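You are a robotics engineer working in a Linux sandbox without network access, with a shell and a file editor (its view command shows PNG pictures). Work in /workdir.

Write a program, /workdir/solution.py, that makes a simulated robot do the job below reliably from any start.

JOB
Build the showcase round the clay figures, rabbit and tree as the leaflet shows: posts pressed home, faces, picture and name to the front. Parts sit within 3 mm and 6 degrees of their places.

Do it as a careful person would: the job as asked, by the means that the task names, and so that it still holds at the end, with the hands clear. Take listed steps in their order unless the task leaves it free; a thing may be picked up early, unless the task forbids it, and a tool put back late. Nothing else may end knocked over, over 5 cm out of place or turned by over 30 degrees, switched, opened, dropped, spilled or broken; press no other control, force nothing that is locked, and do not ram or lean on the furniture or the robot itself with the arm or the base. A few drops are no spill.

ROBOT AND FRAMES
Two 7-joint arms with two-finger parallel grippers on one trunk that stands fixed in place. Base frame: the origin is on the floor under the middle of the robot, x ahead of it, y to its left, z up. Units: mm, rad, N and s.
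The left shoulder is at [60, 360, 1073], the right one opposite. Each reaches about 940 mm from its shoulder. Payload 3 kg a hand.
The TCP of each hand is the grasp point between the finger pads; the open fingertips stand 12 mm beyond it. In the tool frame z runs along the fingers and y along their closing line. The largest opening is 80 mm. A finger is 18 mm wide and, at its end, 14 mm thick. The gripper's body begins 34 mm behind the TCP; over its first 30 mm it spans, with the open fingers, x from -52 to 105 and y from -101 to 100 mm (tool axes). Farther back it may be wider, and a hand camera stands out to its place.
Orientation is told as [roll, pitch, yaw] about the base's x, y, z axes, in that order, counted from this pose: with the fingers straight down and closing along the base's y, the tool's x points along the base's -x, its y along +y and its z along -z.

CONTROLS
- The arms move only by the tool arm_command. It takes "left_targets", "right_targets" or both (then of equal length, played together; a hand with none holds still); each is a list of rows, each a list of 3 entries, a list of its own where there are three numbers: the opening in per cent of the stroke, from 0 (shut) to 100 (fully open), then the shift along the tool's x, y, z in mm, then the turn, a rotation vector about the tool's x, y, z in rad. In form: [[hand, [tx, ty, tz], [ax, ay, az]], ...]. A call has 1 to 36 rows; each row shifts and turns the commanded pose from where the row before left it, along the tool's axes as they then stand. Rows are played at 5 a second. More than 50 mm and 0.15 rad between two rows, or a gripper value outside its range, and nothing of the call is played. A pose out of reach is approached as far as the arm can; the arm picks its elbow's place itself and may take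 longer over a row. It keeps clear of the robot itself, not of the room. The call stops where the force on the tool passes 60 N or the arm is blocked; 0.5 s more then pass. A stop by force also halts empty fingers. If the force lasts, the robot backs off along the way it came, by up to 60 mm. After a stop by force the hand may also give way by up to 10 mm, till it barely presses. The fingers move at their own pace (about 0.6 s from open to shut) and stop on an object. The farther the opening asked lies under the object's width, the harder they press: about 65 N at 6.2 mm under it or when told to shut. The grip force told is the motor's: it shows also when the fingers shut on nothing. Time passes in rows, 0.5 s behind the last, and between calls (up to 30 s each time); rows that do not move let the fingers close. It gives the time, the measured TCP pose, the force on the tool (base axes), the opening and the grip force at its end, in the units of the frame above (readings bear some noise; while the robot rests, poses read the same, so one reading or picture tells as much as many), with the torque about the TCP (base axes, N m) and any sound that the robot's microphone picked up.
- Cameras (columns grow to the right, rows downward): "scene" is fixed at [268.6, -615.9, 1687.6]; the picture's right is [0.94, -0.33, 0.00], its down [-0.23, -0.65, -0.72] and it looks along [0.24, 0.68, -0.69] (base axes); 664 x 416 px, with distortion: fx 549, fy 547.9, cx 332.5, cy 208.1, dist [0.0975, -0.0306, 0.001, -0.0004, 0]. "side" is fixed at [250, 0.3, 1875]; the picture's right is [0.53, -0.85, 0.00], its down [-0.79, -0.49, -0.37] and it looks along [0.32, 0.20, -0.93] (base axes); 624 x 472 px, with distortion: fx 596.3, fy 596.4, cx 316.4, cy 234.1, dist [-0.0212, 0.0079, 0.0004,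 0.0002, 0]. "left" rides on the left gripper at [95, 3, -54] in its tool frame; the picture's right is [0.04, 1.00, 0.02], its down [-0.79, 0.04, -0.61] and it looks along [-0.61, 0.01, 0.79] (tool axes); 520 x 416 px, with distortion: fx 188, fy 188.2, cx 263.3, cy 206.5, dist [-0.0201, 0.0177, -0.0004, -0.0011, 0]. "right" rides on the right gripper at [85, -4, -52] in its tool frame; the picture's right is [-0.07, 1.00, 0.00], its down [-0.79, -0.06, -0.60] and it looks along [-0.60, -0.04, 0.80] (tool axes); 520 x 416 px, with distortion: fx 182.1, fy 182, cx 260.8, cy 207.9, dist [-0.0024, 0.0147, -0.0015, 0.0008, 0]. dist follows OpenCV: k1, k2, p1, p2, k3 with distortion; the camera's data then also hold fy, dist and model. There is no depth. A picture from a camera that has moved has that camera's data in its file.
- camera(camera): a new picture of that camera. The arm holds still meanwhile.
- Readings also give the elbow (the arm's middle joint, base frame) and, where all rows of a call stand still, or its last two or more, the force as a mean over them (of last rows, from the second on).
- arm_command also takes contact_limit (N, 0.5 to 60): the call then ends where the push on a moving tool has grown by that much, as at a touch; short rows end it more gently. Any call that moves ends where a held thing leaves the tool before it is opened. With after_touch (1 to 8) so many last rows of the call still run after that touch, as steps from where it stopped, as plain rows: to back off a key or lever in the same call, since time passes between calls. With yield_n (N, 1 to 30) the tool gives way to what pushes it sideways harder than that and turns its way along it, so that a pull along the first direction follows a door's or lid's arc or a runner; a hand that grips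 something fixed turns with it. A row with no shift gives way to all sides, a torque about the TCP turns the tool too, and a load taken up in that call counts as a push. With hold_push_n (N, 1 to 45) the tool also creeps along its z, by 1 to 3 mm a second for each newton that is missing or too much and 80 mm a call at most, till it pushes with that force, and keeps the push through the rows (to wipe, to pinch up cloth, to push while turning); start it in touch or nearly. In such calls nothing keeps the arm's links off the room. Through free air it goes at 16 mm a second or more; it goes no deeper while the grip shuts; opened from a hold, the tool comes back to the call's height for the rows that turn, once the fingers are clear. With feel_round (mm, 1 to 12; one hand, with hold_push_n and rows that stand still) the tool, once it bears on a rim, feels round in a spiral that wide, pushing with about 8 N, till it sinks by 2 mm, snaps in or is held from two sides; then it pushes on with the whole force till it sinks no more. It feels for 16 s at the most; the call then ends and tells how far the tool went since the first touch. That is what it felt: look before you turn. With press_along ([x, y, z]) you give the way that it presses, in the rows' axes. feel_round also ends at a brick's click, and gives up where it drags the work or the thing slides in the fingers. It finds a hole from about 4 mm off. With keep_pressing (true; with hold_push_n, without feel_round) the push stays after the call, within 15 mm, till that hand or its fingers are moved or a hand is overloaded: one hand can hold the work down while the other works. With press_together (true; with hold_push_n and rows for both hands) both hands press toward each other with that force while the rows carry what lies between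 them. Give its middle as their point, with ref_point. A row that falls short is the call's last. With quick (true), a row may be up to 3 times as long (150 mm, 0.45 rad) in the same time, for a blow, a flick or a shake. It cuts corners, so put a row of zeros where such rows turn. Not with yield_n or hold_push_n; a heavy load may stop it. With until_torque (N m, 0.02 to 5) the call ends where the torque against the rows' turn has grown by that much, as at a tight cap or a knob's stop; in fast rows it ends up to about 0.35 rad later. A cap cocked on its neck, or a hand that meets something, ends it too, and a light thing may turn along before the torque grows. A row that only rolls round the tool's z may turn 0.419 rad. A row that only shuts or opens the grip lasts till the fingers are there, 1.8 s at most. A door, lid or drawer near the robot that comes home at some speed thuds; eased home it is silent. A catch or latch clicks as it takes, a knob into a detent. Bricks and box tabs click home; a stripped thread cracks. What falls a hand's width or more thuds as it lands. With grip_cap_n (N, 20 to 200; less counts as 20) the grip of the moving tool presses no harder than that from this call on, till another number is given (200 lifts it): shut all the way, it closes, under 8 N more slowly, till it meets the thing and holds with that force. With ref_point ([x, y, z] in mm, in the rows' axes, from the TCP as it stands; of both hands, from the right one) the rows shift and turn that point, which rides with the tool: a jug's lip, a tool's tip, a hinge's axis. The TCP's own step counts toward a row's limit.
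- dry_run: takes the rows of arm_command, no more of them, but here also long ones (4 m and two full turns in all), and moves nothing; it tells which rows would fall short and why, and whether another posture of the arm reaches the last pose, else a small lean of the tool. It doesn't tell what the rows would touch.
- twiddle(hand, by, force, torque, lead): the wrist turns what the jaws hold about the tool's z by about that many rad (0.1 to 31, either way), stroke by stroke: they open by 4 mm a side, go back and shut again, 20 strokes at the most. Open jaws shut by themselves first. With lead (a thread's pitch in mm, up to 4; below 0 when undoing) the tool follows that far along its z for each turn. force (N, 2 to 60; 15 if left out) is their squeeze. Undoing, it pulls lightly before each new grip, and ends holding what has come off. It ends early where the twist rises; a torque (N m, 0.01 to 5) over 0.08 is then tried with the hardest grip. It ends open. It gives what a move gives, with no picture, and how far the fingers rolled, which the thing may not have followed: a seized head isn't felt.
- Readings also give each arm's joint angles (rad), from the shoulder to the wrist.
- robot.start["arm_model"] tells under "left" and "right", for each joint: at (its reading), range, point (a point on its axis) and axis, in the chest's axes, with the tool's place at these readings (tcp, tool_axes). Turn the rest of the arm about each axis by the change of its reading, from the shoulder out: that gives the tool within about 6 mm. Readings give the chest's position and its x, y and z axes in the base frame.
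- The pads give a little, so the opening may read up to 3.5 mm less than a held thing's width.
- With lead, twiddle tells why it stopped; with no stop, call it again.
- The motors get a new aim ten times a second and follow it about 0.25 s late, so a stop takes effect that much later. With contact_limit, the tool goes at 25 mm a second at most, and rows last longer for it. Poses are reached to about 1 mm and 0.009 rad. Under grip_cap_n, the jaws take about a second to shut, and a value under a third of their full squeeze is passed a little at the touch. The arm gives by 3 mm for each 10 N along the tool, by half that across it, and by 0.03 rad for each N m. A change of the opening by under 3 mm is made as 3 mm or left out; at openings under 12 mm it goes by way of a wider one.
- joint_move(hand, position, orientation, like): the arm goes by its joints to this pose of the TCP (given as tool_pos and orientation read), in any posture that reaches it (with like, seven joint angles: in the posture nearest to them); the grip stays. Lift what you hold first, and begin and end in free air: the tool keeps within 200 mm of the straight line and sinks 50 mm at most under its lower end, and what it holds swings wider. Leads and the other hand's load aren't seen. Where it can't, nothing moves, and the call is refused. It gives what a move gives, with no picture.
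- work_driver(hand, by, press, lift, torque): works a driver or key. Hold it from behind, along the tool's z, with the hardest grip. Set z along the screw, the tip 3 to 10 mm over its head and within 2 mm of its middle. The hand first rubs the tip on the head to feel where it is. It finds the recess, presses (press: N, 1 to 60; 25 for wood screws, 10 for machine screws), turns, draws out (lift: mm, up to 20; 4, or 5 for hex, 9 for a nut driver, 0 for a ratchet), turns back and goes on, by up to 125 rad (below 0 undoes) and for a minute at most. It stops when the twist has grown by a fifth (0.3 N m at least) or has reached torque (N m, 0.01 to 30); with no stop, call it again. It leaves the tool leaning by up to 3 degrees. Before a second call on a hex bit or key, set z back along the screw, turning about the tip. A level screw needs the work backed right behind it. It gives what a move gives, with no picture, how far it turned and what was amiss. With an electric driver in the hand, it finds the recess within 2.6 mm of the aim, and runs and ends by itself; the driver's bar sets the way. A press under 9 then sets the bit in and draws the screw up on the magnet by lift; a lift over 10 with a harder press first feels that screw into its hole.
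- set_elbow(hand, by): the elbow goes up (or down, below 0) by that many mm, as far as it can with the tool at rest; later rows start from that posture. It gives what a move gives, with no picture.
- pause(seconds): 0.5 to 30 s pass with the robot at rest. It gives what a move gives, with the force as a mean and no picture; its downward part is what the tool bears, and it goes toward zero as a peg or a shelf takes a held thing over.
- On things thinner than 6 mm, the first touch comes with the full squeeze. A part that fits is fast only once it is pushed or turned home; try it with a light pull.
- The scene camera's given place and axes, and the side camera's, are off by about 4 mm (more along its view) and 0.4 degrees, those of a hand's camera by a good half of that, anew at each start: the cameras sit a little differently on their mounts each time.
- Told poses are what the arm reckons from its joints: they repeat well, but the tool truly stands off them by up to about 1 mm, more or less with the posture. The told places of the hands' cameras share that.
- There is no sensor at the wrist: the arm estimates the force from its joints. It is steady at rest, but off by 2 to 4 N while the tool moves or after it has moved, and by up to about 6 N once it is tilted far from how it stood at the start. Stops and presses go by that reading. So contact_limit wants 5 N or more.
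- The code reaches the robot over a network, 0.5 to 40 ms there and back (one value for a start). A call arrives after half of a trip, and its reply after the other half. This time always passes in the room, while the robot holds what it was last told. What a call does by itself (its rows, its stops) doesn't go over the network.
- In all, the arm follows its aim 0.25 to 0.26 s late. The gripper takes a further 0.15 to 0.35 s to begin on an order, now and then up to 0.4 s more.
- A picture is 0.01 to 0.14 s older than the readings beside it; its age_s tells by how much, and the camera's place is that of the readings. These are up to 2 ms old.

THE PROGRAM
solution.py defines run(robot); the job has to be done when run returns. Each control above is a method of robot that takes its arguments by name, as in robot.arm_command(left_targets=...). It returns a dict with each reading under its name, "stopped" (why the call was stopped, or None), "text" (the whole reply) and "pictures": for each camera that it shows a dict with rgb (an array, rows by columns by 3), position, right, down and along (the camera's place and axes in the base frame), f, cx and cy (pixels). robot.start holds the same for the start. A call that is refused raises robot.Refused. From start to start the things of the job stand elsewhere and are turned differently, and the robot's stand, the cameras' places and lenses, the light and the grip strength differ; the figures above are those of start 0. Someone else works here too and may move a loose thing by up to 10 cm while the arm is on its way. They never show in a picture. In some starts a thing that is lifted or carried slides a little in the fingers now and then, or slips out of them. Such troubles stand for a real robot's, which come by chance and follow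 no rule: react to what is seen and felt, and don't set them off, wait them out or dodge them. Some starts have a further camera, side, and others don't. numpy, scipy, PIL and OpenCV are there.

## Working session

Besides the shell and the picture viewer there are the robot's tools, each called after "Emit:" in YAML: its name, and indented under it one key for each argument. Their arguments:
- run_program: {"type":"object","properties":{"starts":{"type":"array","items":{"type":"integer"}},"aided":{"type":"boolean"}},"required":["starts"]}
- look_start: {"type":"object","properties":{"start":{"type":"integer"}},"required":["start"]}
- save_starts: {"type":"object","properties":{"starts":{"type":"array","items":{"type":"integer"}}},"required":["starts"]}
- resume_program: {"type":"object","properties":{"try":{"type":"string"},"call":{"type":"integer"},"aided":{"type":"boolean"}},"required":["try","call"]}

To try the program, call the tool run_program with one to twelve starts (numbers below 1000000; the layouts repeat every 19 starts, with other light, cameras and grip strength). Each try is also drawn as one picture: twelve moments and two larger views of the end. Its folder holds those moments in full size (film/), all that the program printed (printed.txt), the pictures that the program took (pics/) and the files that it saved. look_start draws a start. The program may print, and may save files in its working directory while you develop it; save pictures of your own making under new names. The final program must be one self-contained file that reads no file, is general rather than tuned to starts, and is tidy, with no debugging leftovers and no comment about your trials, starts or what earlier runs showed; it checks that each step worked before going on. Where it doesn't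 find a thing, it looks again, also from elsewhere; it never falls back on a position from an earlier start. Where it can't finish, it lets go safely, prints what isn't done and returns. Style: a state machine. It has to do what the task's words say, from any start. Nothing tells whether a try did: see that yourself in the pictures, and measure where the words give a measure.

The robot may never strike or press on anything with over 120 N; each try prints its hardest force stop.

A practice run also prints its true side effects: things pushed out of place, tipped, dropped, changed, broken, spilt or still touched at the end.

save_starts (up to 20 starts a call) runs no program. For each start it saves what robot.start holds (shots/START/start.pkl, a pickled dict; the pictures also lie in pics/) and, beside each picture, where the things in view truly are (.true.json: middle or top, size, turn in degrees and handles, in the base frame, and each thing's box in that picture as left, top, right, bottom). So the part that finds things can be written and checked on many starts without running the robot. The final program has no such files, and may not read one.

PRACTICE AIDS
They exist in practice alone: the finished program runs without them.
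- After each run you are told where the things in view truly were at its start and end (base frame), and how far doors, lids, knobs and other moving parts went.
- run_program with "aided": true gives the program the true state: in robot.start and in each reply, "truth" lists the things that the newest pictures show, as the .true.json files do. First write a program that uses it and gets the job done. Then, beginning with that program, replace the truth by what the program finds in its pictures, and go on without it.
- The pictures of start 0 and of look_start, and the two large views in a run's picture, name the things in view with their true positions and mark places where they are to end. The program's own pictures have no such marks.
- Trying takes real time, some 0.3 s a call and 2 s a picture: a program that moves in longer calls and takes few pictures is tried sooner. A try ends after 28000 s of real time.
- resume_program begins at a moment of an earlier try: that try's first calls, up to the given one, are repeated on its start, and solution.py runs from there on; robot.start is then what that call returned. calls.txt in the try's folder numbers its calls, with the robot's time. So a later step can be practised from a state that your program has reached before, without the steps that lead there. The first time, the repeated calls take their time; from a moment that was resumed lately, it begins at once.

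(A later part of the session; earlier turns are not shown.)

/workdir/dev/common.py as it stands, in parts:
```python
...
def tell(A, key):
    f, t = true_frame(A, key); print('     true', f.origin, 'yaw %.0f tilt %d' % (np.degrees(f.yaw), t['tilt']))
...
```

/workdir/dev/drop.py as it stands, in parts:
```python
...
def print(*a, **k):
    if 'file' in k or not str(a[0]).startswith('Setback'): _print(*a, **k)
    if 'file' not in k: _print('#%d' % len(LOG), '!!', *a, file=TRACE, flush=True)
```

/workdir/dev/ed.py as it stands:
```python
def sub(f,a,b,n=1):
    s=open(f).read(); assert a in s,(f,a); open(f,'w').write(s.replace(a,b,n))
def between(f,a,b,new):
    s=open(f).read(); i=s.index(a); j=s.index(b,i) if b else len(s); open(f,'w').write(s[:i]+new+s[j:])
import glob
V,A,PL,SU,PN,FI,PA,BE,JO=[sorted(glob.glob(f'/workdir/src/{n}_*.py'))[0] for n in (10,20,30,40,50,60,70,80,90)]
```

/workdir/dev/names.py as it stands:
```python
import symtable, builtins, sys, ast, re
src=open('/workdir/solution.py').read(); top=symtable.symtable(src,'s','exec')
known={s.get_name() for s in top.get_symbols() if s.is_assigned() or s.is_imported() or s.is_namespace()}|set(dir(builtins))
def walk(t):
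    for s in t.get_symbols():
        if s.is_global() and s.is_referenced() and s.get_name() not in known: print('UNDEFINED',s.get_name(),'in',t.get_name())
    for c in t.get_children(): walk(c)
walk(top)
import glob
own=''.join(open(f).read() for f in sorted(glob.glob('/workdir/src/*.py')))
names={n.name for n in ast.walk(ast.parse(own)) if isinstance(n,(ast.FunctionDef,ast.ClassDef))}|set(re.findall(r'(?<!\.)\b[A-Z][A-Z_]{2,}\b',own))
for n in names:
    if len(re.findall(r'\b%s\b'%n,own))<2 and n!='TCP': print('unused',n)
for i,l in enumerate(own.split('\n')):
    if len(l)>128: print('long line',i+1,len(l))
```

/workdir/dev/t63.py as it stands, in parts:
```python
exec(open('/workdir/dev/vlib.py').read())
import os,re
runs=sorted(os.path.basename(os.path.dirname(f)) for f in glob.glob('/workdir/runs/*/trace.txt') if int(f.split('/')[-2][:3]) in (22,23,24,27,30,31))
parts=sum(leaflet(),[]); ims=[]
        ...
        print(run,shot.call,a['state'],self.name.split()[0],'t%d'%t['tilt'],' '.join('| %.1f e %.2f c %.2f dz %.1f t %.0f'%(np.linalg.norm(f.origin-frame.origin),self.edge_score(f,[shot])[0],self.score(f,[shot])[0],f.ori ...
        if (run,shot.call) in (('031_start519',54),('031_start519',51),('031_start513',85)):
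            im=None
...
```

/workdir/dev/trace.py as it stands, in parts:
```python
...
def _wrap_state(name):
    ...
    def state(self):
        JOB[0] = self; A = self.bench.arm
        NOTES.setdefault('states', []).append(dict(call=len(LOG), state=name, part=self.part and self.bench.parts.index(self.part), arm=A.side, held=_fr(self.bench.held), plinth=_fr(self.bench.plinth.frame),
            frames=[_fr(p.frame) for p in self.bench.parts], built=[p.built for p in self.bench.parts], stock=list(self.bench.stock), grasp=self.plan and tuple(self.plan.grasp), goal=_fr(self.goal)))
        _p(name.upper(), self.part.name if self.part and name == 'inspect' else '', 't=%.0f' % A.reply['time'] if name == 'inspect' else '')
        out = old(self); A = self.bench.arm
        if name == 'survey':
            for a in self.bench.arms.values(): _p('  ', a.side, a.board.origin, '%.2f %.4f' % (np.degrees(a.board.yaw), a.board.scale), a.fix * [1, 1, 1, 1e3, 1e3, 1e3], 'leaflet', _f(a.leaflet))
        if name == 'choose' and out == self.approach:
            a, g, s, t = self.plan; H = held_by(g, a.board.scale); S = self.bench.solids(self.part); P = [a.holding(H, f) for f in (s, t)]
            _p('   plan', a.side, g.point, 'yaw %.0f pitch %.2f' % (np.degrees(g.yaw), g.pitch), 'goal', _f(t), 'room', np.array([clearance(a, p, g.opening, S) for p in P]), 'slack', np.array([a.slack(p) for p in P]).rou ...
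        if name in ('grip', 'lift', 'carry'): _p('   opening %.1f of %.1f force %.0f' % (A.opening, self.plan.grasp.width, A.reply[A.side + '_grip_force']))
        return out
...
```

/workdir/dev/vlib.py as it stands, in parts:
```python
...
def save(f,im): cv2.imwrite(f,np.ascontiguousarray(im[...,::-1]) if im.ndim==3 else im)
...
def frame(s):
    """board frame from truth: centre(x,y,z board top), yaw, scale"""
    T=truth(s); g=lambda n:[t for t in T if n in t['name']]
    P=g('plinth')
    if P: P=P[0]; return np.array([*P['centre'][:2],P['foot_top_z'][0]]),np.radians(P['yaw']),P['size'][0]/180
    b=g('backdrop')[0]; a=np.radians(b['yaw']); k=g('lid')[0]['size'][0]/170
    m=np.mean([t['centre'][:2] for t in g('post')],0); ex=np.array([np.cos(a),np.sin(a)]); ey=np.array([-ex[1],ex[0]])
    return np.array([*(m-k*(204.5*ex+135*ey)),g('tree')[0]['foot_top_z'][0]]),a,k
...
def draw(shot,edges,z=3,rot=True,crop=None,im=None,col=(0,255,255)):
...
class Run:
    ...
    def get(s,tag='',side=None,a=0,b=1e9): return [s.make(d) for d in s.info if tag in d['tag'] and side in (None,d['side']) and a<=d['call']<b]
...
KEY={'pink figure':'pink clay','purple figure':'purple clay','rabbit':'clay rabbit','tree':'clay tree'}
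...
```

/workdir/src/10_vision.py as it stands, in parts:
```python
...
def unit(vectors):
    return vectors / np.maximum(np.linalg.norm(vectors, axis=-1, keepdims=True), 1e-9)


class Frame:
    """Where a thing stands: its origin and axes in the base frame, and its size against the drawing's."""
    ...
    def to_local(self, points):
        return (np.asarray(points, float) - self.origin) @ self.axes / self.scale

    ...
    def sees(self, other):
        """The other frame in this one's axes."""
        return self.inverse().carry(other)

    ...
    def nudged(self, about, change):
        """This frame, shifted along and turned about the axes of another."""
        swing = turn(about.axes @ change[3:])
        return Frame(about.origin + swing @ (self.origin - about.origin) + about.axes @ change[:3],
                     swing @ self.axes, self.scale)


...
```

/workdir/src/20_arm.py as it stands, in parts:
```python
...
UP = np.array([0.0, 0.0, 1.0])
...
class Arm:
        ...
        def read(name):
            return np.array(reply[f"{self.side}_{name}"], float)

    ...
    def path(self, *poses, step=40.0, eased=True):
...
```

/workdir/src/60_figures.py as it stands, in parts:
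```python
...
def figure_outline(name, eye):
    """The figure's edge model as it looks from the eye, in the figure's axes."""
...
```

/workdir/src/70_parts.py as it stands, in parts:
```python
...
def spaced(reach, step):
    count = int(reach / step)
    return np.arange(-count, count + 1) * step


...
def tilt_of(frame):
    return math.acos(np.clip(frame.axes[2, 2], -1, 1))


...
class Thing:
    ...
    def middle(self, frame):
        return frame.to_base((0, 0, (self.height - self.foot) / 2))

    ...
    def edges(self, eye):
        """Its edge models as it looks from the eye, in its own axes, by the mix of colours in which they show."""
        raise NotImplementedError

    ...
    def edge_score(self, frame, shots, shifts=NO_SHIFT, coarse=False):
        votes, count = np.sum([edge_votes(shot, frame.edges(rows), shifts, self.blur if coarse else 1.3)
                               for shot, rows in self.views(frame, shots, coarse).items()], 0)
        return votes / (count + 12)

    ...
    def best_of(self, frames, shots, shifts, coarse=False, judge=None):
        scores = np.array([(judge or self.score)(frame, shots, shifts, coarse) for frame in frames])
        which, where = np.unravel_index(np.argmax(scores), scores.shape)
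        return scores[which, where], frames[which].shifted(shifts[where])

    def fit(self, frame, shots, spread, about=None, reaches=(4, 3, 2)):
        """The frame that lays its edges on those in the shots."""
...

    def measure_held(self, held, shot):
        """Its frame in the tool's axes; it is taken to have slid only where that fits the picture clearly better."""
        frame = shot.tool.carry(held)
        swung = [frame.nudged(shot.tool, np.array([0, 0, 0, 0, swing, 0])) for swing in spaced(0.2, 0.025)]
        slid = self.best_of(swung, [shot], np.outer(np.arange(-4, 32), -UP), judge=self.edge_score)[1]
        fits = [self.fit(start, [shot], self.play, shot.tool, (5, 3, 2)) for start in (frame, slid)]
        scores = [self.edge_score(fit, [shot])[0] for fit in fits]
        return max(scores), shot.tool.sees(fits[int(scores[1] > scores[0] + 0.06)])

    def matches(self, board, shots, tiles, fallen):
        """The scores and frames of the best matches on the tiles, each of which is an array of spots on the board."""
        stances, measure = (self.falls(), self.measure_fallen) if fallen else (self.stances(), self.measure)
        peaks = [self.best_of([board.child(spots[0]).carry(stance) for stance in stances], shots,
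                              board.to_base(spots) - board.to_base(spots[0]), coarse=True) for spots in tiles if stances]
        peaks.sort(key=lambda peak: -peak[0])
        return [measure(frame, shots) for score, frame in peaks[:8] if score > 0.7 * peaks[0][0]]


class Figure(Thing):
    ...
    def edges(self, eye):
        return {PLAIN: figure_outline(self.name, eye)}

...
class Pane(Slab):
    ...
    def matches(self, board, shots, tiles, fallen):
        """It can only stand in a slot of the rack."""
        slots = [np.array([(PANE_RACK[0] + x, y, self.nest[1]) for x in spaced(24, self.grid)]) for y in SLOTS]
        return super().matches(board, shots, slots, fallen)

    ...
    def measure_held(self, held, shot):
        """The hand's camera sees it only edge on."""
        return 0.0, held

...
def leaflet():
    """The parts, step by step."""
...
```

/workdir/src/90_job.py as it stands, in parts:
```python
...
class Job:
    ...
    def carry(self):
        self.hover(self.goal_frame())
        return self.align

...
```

View /tmp/m.png

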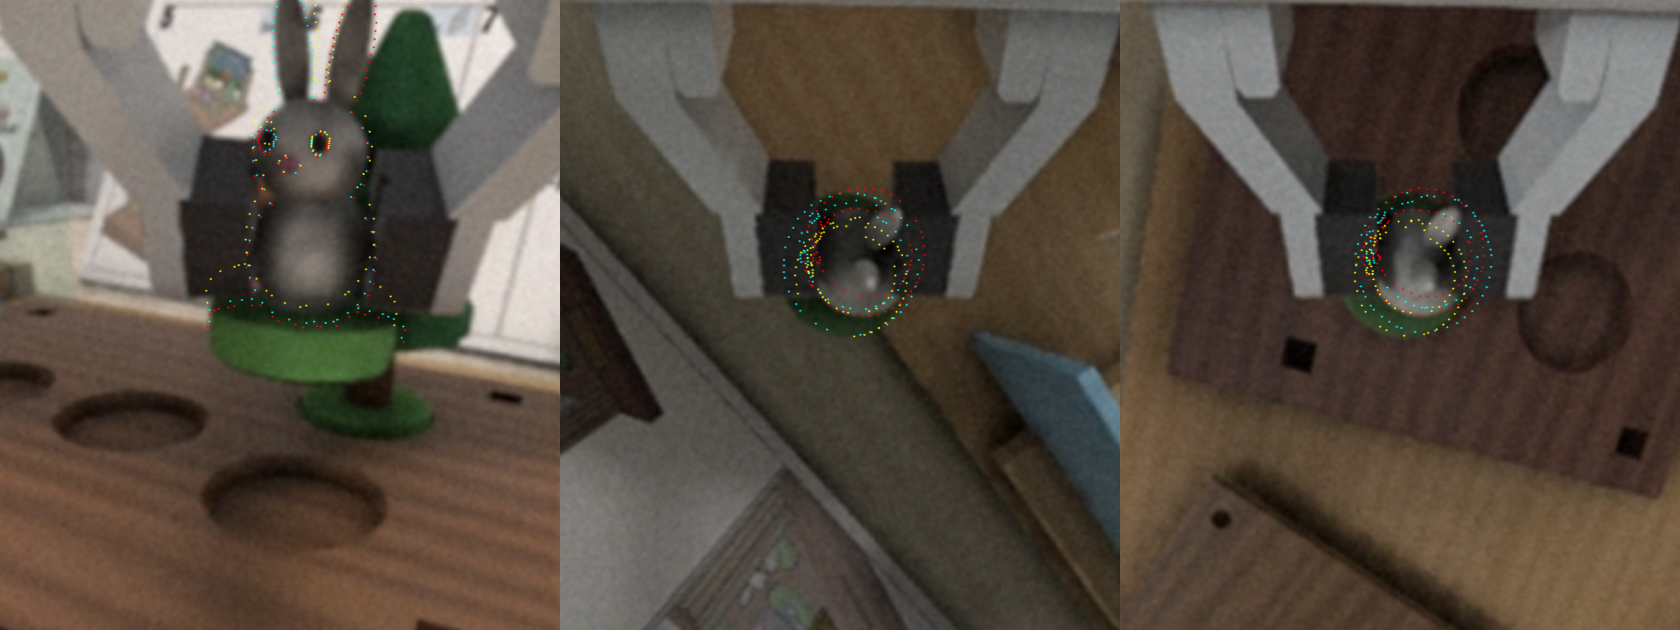

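```bash
cd /workdir && python - <<'EOF'
exec(open('dev/ed.py').read())
between(PA,'''    def measure_held(self, held, shot):
        """Its frame in the tool's axes; it''','''    def matches(self, board''','''    def measure_held(self, held, shot):
        """Its frame in the tool's axes; it is taken to have slid only where that fits the picture clearly better.

        The more steeply the camera looks down on it, the less of a slide it can tell."""
        frame = shot.tool.carry(held)
        swung = [frame.nudged(shot.tool, np.array([0, 0, 0, roll, swing, 0]))
                 for roll in spaced(self.sway, 0.07) for swing in spaced(0.2, 0.05 if roll else 0.025)]
        reach = min(40 * np.linalg.norm(unit(shot.tool.origin - shot.place)[:2]), 32)
        slid = self.best_of(swung, [shot], np.outer(np.arange(-4, reach), -UP), judge=self.edge_score)[1]
        fits = [self.fit(start, [shot], self.play, shot.tool, (5, 3, 2)) for start in (frame, slid)]
        scores = [self.edge_score(fit, [shot])[0] for fit in fits]
        return max(scores), shot.tool.sees(fits[int(scores[1] > scores[0] + 0.06)])

''')
EOF
cat > dev/t64.py <<'EOF'
exec(open('/workdir/dev/vlib.py').read())
import os,re
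runs=sorted(os.path.basename(os.path.dirname(f)) for f in glob.glob('/workdir/runs/*/trace.txt') if int(f.split('/')[-2][:3]) in (22,23,24,27,30,31))
parts=sum(leaflet(),[]); ims=[]
for run in runs[int(sys.argv[1])::2]:
    R=Run(run); St=R.notes['states']
    for a,b in zip(St,St[1:]):
        if a['state'] not in ('lift','align') or a['part']>0: continue
        S=R.get(a=a['call'],b=b['call'])
        if not S: continue
        shot=S[0]; self=parts[a['part']]; held=Frame(*a['held']); frame = shot.tool.carry(held)
        t0=time.time(); s,h=self.measure_held(held,shot); dt=time.time()-t0; f=shot.tool.carry(h); f0=self.fit(frame,[shot],self.play,shot.tool,(5,3,2))
        T=[t for t in shot.truth if KEY[self.name] in t['name']]
        if not T: continue
        t=T[0]; err=lambda f: np.linalg.norm((self.middle(f)-t['centre'])[:2])
        print(run,shot.call,a['state'],'pitch %.2f'%a['grasp'][2],'t%d'%t['tilt'],' '.join('| %.1f e %.2f err %.1f dz %.1f t %.0f'%(np.linalg.norm(g.origin-frame.origin),self.edge_score(g,[shot])[0],err(g),g.origin[2]-t['foot_top_z'][0],np.degrees(tilt_of(g))) for g in (f0,f)),'DIFF'*bool(np.linalg.norm(f0.origin-f.origin)>1e-3),flush=True)
        if (run,shot.call) in (('031_start519',54),('031_start519',51),('027_start446',82)):
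            im=draw(shot,f.edges(figure_outline(self.name,f.to_local(shot.place))),z=4,rot=False)
            save(f'/tmp/g_{run}_{shot.call}.png',im[750:1350,750:1350][::-1,::-1])
print(dt)
EOF
export OMP_NUM_THREADS=1; time (python dev/t64.py 0 > /tmp/p0.txt & python dev/t64.py 1 > /tmp/p1.txt; wait); cat /tmp/p0.txt /tmp/p1.txt > /tmp/p.txt; wc -l /tmp/p.txt; tail -1 /tmp/p.txt; grep "DIFF\|pitch -0.[6-9]\|pitch -1" /tmp/p.txt; python -c "
import cv2,glob,numpy as np
cv2.imwrite('/tmp/m.png',np.hstack([cv2.imread(f) for f in sorted(glob.glob('/tmp/g_0*.png'))]))"
```

```text
107 /tmp/p.txt
0.6377167701721191
022_start386 53 lift pitch -0.90 t0 | 0.5 e 0.57 err 1.1 dz -1.3 t 1 | 0.5 e 0.57 err 1.1 dz -1.3 t 1 
022_start386 56 align pitch -0.90 t1 | 0.2 e 0.55 err 1.1 dz -0.2 t 1 | 0.2 e 0.55 err 1.1 dz -0.2 t 1 
023_start399 81 lift pitch -0.75 t1 | 1.4 e 0.27 err 1.1 dz 1.6 t 0 | 11.1 e 0.41 err 0.4 dz -9.4 t 7 DIFF
023_start402 50 lift pitch -0.15 t5 | 2.2 e 0.32 err 0.7 dz 1.5 t 2 | 2.8 e 0.54 err 0.3 dz 2.6 t 7 DIFF
027_start440 50 lift pitch -0.15 t5 | 0.6 e 0.33 err 0.5 dz 1.8 t 2 | 3.4 e 0.46 err 0.3 dz 2.5 t 9 DIFF
027_start440 53 align pitch -0.15 t5 | 1.5 e 0.41 err 0.4 dz 1.7 t 3 | 2.5 e 0.51 err 0.4 dz 2.7 t 6 DIFF
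023_start400 80 lift pitch -0.60 t1 | 0.5 e 0.50 err 0.7 dz 0.3 t 1 | 0.5 e 0.50 err 0.7 dz 0.3 t 1 
023_start400 82 align pitch -0.60 t1 | 0.3 e 0.42 err 0.7 dz 0.6 t 2 | 0.3 e 0.42 err 0.7 dz 0.6 t 2 
024_start424 51 lift pitch -0.90 t2 | 0.5 e 0.54 err 0.3 dz 0.1 t 2 | 0.5 e 0.54 err 0.3 dz 0.1 t 2 
024_start424 54 align pitch -0.90 t2 | 0.7 e 0.51 err 0.4 dz 0.1 t 3 | 0.7 e 0.51 err 0.4 dz 0.1 t 3 
024_start436 80 lift pitch -0.60 t0 | 0.4 e 0.46 err 0.8 dz -0.7 t 0 | 0.4 e 0.46 err 0.8 dz -0.7 t 0 
024_start436 82 align pitch -0.60 t0 | 0.4 e 0.47 err 1.2 dz -0.8 t 1 | 0.4 e 0.47 err 1.2 dz -0.8 t 1 
027_start438 53 lift pitch -0.75 t0 | 0.5 e 0.47 err 1.5 dz -0.6 t 1 | 0.5 e 0.47 err 1.5 dz -0.6 t 1 
027_start438 55 align pitch -0.75 t0 | 0.4 e 0.51 err 0.9 dz 0.2 t 1 | 0.4 e 0.51 err 0.9 dz 0.2 t 1 
027_start446 82 align pitch -0.45 t4 | 1.0 e 0.31 err 0.5 dz 1.5 t 1 | 2.5 e 0.55 err 0.6 dz -0.6 t 5 DIFF
031_start514 80 lift pitch -0.60 t1 | 0.5 e 0.44 err 1.2 dz 0.3 t 1 | 0.5 e 0.44 err 1.2 dz 0.3 t 1 
031_start514 82 align pitch -0.60 t1 | 0.6 e 0.44 err 0.5 dz 0.7 t 2 | 0.6 e 0.44 err 0.5 dz 0.7 t 2 
031_start519 51 lift pitch -0.90 t10 | 3.9 e 0.34 err 1.3 dz -0.7 t 4 | 6.8 e 0.45 err 0.5 dz -4.6 t 6 DIFF
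031_start519 54 align pitch -0.90 t10 | 0.6 e 0.29 err 2.3 dz -0.1 t 0 | 7.6 e 0.41 err 1.6 dz -5.0 t 7 DIFF
real	0m41.803s
user	1m19.347s
sys	0m0.364s
```

View /tmp/m.png

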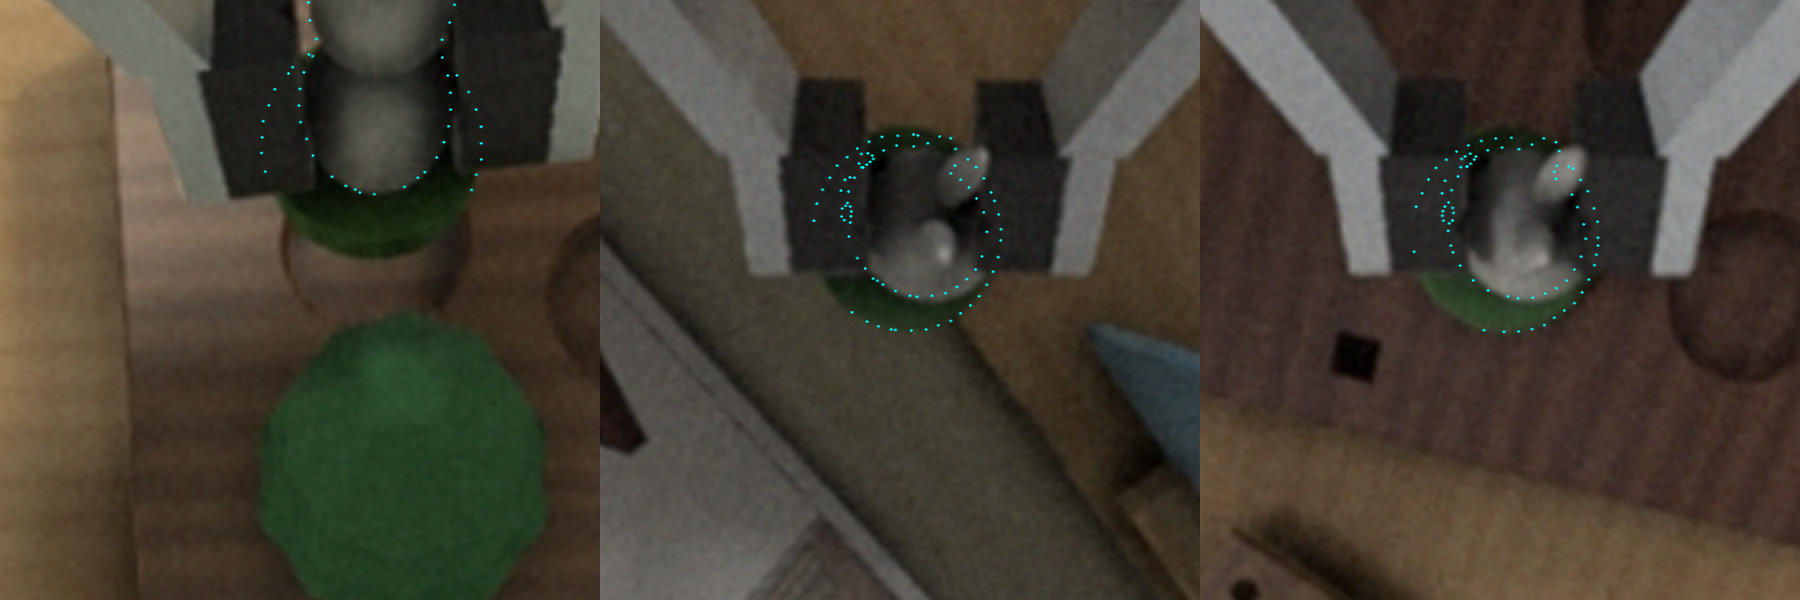

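```bash
cd /workdir; f=runs/031_start519/trace.txt; awk -F'[# ]' '$2>=305 && $2<=590' $f | grep -v "^#[0-9]* [A-Z]*  *$" | grep -v "measure \(tree\|pink\|purple\|rabbit\|plinth\)\|search lid\|search name" | cut -c1-185
```

```text
#306    opening 16.1 of 16.3 force 55
#309    held post s0.57 shift [-0.19 -0.08 -0.49] turn [ 0.05  0.01 -0.01] (273.1 134.7 53.2) y-1.0 t0.1 | true (274.4 135.1 43.7) y179 t0
#309    opening 16.4 of 16.3 force 55
#310      play None h142.60 [100.74  68.29 240.03] F [-1.3 -0.4  0.6] g 0.0 thud stopped in row 13 (right hand): the held thing left the tool; the commanded pose is now the measured one
#310 !! Setback: the right arm did not get there (stopped in row 13 (right hand): the held thing left the tool; the commanded pose is now the measured one)
#321    measure post 2 s0.67 (227.4 134.9 14.0) y-3.1 t0.2 d0.1 | true (227.3 135.0 4.4) y-180 t0
#321    measure post 2 s0.64 (135.1 135.4 14.0) y-0.8 t0.2 d0.4 | true (135.8 134.9 4.4) y-180 t0
#321    search post s0.54 (92.6 71.7 48.1) y48.5 t128.8 cpu 40 | LIES t90 err [-2.6 21.6  8.2]
#321 INSPECT post t=678
#329    fallen post 4 s0.31 (107.2 79.4 36.4) y49.3 t126.5 d100.4 | LIES t90 err [ 0.6 11.8 -2.2]
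#329    search post s0.64 (133.6 90.8 8.1) y77.5 t90.1 cpu 2 | LIES t90 err [ 0.1  0.6 -1.3]
#329 !! Setback: there is no room to take the post
#340    measure post 2 s0.66 (227.5 134.9 13.9) y-3.1 t0.3 d0.1 | true (227.3 135.0 4.4) y-180 t0
#340    measure post 2 s0.64 (135.0 135.6 13.8) y-0.8 t0.2 d0.3 | true (135.8 134.9 4.4) y-180 t0
#340    search post s0.56 (85.2 116.7 -16.3) y50.5 t48.4 cpu 41 | LIES t90 err [-12.2 -24.    7. ]
#340 INSPECT post t=746
#344    measure post 2 s0.59 (135.0 134.9 13.8) y-0.5 t0.3 d0.7 | true (135.8 134.9 4.4) y-180 t0
#345    plan right (0, 0, 78) yaw 90 pitch 0.00 goal (-71.9 -40.9 22.0) y0.1 t0.0 room [30.65 17.82] slack [30. 98.] twist [0.5  0.15]
#350    opening 16.4 of 16.3 force 55
#353    held post s0.57 shift [-0.2  -0.07 -0.76] turn [-0.01  0.02 -0.  ] (134.3 134.8 53.2) y-0.7 t0.1 | true (135.8 134.9 43.7) y179 t0
#353    opening 16.4 of 16.3 force 55
#354      play None h117.75 [134.47 134.62 216.23] F [-1.2  0.4 -2.4] g 0.0  stopped in row 5 (right hand): the held thing left the tool; the commanded pose is now the measured one
#354 !! Setback: the right arm did not get there (stopped in row 5 (right hand): the held thing left the tool; the commanded pose is now the measured one)
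#365    measure post 2 s0.66 (227.6 135.7 13.5) y-2.9 t0.3 d0.9 | true (227.3 135.0 4.4) y-180 t0
#365    search post s0.51 (134.8 86.6 14.2) y77.5 t90.2 cpu 41 | LIES t90 err [-4.2 -0.4  4.8]
#365    search post s0.64 (133.9 140.3 113.9) y176.5 t176.5 cpu 40 | true (135.8 134.9 4.4) y176 t0
#365 INSPECT post t=816
#373    fallen post 4 s0.62 (135.0 134.9 14.2) y176.1 t0.0 d0.7 | true (135.8 134.9 4.4) y176 t0
#373    search post s0.61 (135.0 134.9 14.2) y-3.9 t0.0 cpu 2 | true (135.8 134.9 4.4) y176 t0
#374    plan right (0, 0, 78) yaw 270 pitch 0.00 goal (-72.0 -41.2 22.0) y-180.0 t0.0 room [32.26 17.82] slack [30. 98.] twist [0.44 0.14]
#379    opening 16.4 of 16.3 force 55
#382    held post s0.54 shift [ 0.56 -0.06 28.56] turn [ 0.06  1.17 -0.01] (137.1 134.6 25.0) y175.9 t1.2 | true (135.8 134.9 15.2) y175 t0
#383      play 7.0 h21.27 [134.46 134.71 121.09] F [-1.8 -0.1  0.5] g 15.2  stopped in row 4 
#384      play 7.0 h21.27 [134.65 135.01 121.09] F [-1.  -1.1  0.6] g 15.2  stopped in row 4 
#387 !! Setback: the post has slid in the fingers
#398    measure post 2 s0.67 (227.4 135.1 13.6) y-2.3 t0.3 d0.6 | true (227.3 135.0 4.4) y-180 t0
#398    search post s0.54 (118.3 41.0 80.8) y-12.0 t147.8 cpu 43 | LIES t90 err [-35.6 -33.1  30.5]
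#398    search post s0.63 (134.3 135.3 13.9) y176.6 t0.2 cpu 43 | true (135.8 134.9 4.4) y176 t0
#398 INSPECT post t=901
#406    fallen post 4 s0.63 (134.7 135.2 14.2) y175.9 t0.1 d0.5 | true (135.8 134.9 4.4) y176 t0
#406    search post s0.63 (134.7 135.2 14.2) y-4.2 t0.1 cpu 2 | true (135.8 134.9 4.4) y176 t0
#407    plan right (0, 0, 78) yaw 180 pitch 0.00 goal (-71.8 -41.2 22.0) y-89.9 t0.0 room [10.64 17.82] slack [30. 99.] twist [-1.14  0.15]
#412    opening 16.4 of 16.3 force 55
#415    held post s0.58 shift [ 0.13 -0.05  0.51] turn [-0.02  1.78 -0.01] (134.9 132.3 53.4) y175.9 t1.8 | true (135.8 134.9 44.7) y176 t0
#415    opening 16.4 of 16.3 force 55
#416    opening 16.4 of 16.3 force 55
#417    held post s0.61 shift [-0.1  -0.12  0.45] turn [ 0.04  0.87 -0.01] (-71.2 -42.0 57.2) y-90.1 t0.9 | true (-70.7 -40.7 48.7) y-91 t0
#419      play 7.0 h14.14 [-72.42 -41.55 114.82] F [-2.2  0.8  2.9] g 16.4  
#420      play 15.0 h-0.16 [-73.41 -41.57 100.77] F [-4.8 -1.5 16.8] g 16.4 snap 
#427    measure post 2 s0.61 (-71.4 -40.4 22.0) y-90.1 t0.1 d0.4 | true (-70.7 -39.7 13.3) y-90 t0
#431    measure post 2 s0.66 (227.5 134.6 14.2) y-4.1 t0.3 d0.8 | true (227.3 135.0 4.4) y-180 t0
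#431    search post s0.55 (35.5 111.8 9.7) y77.7 t90.4 cpu 39 | LIES t90 err [ 0.2  3.1 -0. ]
#431 INSPECT post t=995
#439    fallen post 4 s0.62 (133.5 90.8 8.2) y77.5 t90.1 d0.8 | LIES t90 err [ 0.   0.8 -1.3]
#439    search post s0.62 (133.5 90.8 8.2) y77.5 t90.1 cpu 2 | LIES t90 err [ 0.   0.8 -1.3]
#440    plan right [ -1.98 -13.09  11.98] yaw 0 pitch 1.69 goal (189.0 -135.0 -4.0) y90.0 t90.0 room [ 2.03 14.03] slack [103. 300.] twist [0.26 0.44]
#445    opening 15.2 of 16.3 force 55
#448    held post s0.46 shift [1.34 1.42 7.9 ] turn [0.02 2.1  0.02] (134.0 90.7 39.4) y77.6 t92.2 | LIES t90 err [  2.2  -0.9 -11.3]
#449      play 7.0 h11.84 [120.01  89.74  21.42] F [-1.7 -1.4 -0.7] g 15.2  
#452 !! Setback: the post has slid in the fingers
#463    measure post 2 s0.67 (227.3 135.0 13.8) y-2.3 t0.3 d0.6 | true (227.3 135.0 4.4) y-180 t0
#463    search post s0.57 (80.4 118.5 -14.8) y51.5 t49.4 cpu 38 | LIES t90 err [-11.5 -19.7   7.9]
#463 INSPECT post t=1088
#471    fallen post 4 s0.38 (70.6 135.9 -33.7) y72.7 t46.6 d27.9 | LIES t90 err [ 7.1 -8.5 -9.5]
#471    search post s0.61 (133.5 92.4 8.2) y77.8 t90.0 cpu 2 | LIES t90 err [ 0.5  0.8 -1.2]
#472    plan right [  1.95 -12.92  32.  ] yaw 0 pitch 1.69 goal (49.0 -135.0 -4.0) y90.0 t90.0 room [4.04 8.83] slack [ 40. 228.] twist [0.23 0.17]
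#475      play 7.0  [102.61 103.32  28.4 ] F [-1.9  0.6  1. ] g 20.8  stopped in row 22
#476      play 7.0  [102.69 103.81  27.42] F [-1.8 -0.3 -1. ] g 20.8  stopped in row 4 
#479    opening 15.2 of 16.3 force 55
#482    held post s0.31 shift [ 2.1  -2.15 21.18] turn [  0.01 -10.41   0.02] (130.3 92.6 20.4) y77.9 t79.8 | LIES t90 err [ -2.6   3.1 -18.9]
#483      play 7.0 h12.44 [102.63 102.43  21.62] F [-1.5 -0.6  1.9] g 15.2  
#486 !! Setback: the post has slid in the fingers
#497    measure post 2 s0.67 (227.4 135.1 13.8) y-2.6 t0.3 d0.2 | true (227.3 135.0 4.4) y-180 t0
#497    search post s0.57 (80.9 122.9 -18.1) y47.9 t49.4 cpu 38 | LIES t90 err [ -9.8 -20.4   4.5]
#497 INSPECT post t=1182
#505    fallen post 4 s0.30 (78.7 134.5 -34.9) y55.0 t43.2 d20.9 | LIES t90 err [  2.1 -12.8  -8.7]
#505    search post s0.61 (133.6 94.8 8.1) y77.7 t90.2 cpu 2 | LIES t90 err [-0.1  0.7 -1.4]
#506    plan right [  1.97 -13.    31.96] yaw 0 pitch 1.80 goal (189.0 -135.0 -4.0) y90.0 t90.0 room [ 3.22 12.59] slack [ 38. 296.] twist [0.22 0.4 ]
#511    opening 15.5 of 16.3 force 55
#514    held post s0.29 shift [ 2.02 -1.64  9.54] turn [ 0.03 -6.98  0.02] (131.6 95.6 33.8) y77.4 t83.3 | LIES t89 err [ -2.2   3.  -10.3]
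#515      play 7.0 h11.55 [103.03 106.28  20.24] F [-1.3  0.   1. ] g 15.5  
#518 !! Setback: the post has slid in the fingers
#529    measure post 2 s0.67 (227.5 134.9 14.0) y-2.5 t0.3 d0.3 | true (227.3 135.0 4.4) y-180 t0
#529    search post s0.60 (143.2 69.0 47.8) y53.6 t130.9 cpu 39 | LIES t90 err [-13.  -32.1   6.5]
#529 INSPECT post t=1274
#537    fallen post 4 s0.35 (128.8 80.1 39.6) y53.7 t140.3 d82.6 | LIES t90 err [ -2.  -26.7  -7.6]
#537    search post s0.62 (133.9 98.2 8.1) y78.7 t90.2 cpu 2 | LIES t90 err [-0.5  0.4 -1.4]
#538    plan right [-0.   -5.81 31.98] yaw 0 pitch 1.69 goal (49.0 -135.0 -4.0) y90.0 t90.0 room [2.03 2.2 ] slack [ 54. 228.] twist [0.26 0.17]
#543    opening 15.5 of 16.3 force 55
#546    held post s0.48 shift [ 0.94 -0.07  4.85] turn [-0.   -0.32 -0.05] (134.2 98.5 41.9) y78.7 t89.9 | LIES t90 err [-0.2  1.1 -5.7]
#546    opening 15.5 of 16.3 force 56
#547    opening 15.5 of 16.3 force 55
#548    held post s0.50 shift [-0.04  0.07  0.86] turn [0.   3.97 0.03] (48.4 -135.6 24.3) y90.1 t93.8 | LIES t90 err [-1.1 -0.3 -3.1]
#550      play 7.0 h4.50 [  16.34 -134.17    8.28] F [-1.1  0.8  1.6] g 15.5  
#551      play 7.0 h1.10 [  15.86 -134.67    4.94] F [-2.7 -1.1  2.8] g 15.2  
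#562    fallen post 4 s0.62 (48.6 -133.8 -4.0) y90.2 t90.3 d1.6 | LIES t90 err [-0.4  0.6 -0.8]
#563    plan right [-0.   -5.28 77.98] yaw 0 pitch 1.57 goal (-91.0 -135.0 -4.0) y90.0 t90.0 room [1.77 3.03] slack [188.  93.] twist [ 0.11 -0.05]
#568    opening 15.5 of 16.3 force 56
#571    held post s0.52 shift [-0.6   0.09 -0.2 ] turn [ 0.   -0.72  0.06] (47.9 -134.1 34.3) y90.1 t89.5 | LIES t90 err [-0.6  1.4 -1.2]
#571    opening 15.2 of 16.3 force 55
#572    opening 15.2 of 16.3 force 55
#573    held post s0.52 shift [-0.8   0.04 -0.04] turn [ 0.   -0.98  0.01] (-92.1 -135.1 20.1) y90.1 t89.1 | LIES t90 err [-1.4  1.7 -1.3]
#575      play 7.0 h4.25 [-167.59 -134.91    5.93] F [-0.1 -1.9  1.7] g 15.2  
#576      play 7.0 h-0.05 [-167.79 -134.91    1.7 ] F [-1.5 -1.9  1.7] g 15.2  
#587    fallen post 4 s0.62 (-90.1 -134.0 -4.0) y90.1 t90.2 d1.2 | LIES t90 err [-0.4  0.7 -0.7]
#588    plan right [-0.   -7.37 89.98] yaw 0 pitch 1.23 goal (78.7 59.3 22.0) y89.9 t0.0 room [2.03 5.6 ] slack [ 29. 119.] twist [-0.06  0.41]
```

```bash
cd /workdir && ls && wc -l src/* && cat build.sh
```

```text
__pycache__
build.sh
dev
mont.py
old
pics
runs
shots
solution.py
src
start0
summ.py
summ2.py
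v
    13 src/00_head.py
   257 src/10_vision.py
   223 src/20_arm.py
   109 src/30_plinth.py
    60 src/40_survey.py
   132 src/50_plan.py
   130 src/60_figures.py
   609 src/70_parts.py
   216 src/80_bench.py
   295 src/90_job.py
  2044 total
#!/bin/bash
# build.sh            -> final program;  build.sh dev/x.py ... -> with logging and extra files
cd /workdir
if [ $# -eq 0 ]; then cat src/*.py > solution.py; else cat src/*.py "$@" dev/log.py > solution.py; fi
python -m py_compile solution.py && wc -l solution.py
python dev/names.py
```

```bash
cd /workdir && grep -n "measure_held" -r src | head -20 && diff -r old/src_029 src | head -300
```

```text
src/90_job.py:57:        frame = shot.tool.carry(part.measure_held(bench.held, shot)[1])
src/70_parts.py:212:    def measure_held(self, held, shot):
src/70_parts.py:438:    def measure_held(self, held, shot):
diff -r old/src_029/70_parts.py src/70_parts.py
213c213,215
<         """Its frame in the tool's axes; it is taken to have slid only where that fits the picture clearly better."""
---
>         """Its frame in the tool's axes; it is taken to have slid only where that fits the picture clearly better.
> 
>         The more steeply the camera looks down on it, the less of a slide it can tell."""
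215,216c217,220
<         swung = [frame.nudged(shot.tool, np.array([0, 0, 0, 0, swing, 0])) for swing in spaced(0.2, 0.025)]
<         slid = self.best_of(swung, [shot], np.outer(np.arange(-4, 32), -UP), judge=self.edge_score)[1]
---
>         swung = [frame.nudged(shot.tool, np.array([0, 0, 0, roll, swing, 0]))
>                  for roll in spaced(self.sway, 0.07) for swing in spaced(0.2, 0.05 if roll else 0.025)]
>         reach = min(40 * np.linalg.norm(unit(shot.tool.origin - shot.place)[:2]), 32)
>         slid = self.best_of(swung, [shot], np.outer(np.arange(-4, reach), -UP), judge=self.edge_score)[1]
250a255
>         """Where two shots show it clearly, those in which something hides it are left out."""
251a257,259
>         odds = [self.score(frame, [shot])[0] for shot in shots]
>         if sum(each > 0.5 for each in odds) > 1:
>             shots = [shot for shot, each in zip(shots, odds) if each > 0.25]
400c408
<     nest, side, entry, symmetry, sure = (PANE_RACK, 3), "left", 100.0, 2, 0.3
---
>     nest, side, entry, symmetry, sure = (PANE_RACK, 3), "left", 100.0, 2, 0.27
413a422,426
>     def matches(self, board, shots, tiles, fallen):
>         """It can only stand in a slot of the rack."""
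>         slots = [np.array([(PANE_RACK[0] + x, y, self.nest[1]) for x in spaced(24, self.grid)]) for y in SLOTS]
>         return super().matches(board, shots, slots, fallen)
> 
457c470
<     hides, symmetry = True, 1
---
>     hides, symmetry, sure = True, 1, 0.38
diff -r old/src_029/80_bench.py src/80_bench.py
157c157
<     def locate(self, part, shots):
---
>     def locate(self, part, shots, lenient):
164c164,165
<         return self.accept(part, match, shots, 1.1 if part.fallen else 1.0)
---
>         strictness = 0.8 if lenient and tilt_of(match[1]) < 0.15 else 1.1
>         return self.accept(part, match, shots, strictness if part.fallen else 1.0)
166c167
<     def inspect(self, part):
---
>     def inspect(self, part, lenient):
170c171
<         if not self.locate(part, shots):
---
>         if not self.locate(part, shots, lenient):
diff -r old/src_029/90_job.py src/90_job.py
128a129
>         """At a second look, a part that stands and has not been handled yet need not show quite so clearly."""
130c131
<         if part.frame and self.bench.inspect(part):
---
>         if part.frame and self.bench.inspect(part, lenient=not self.begun):
```

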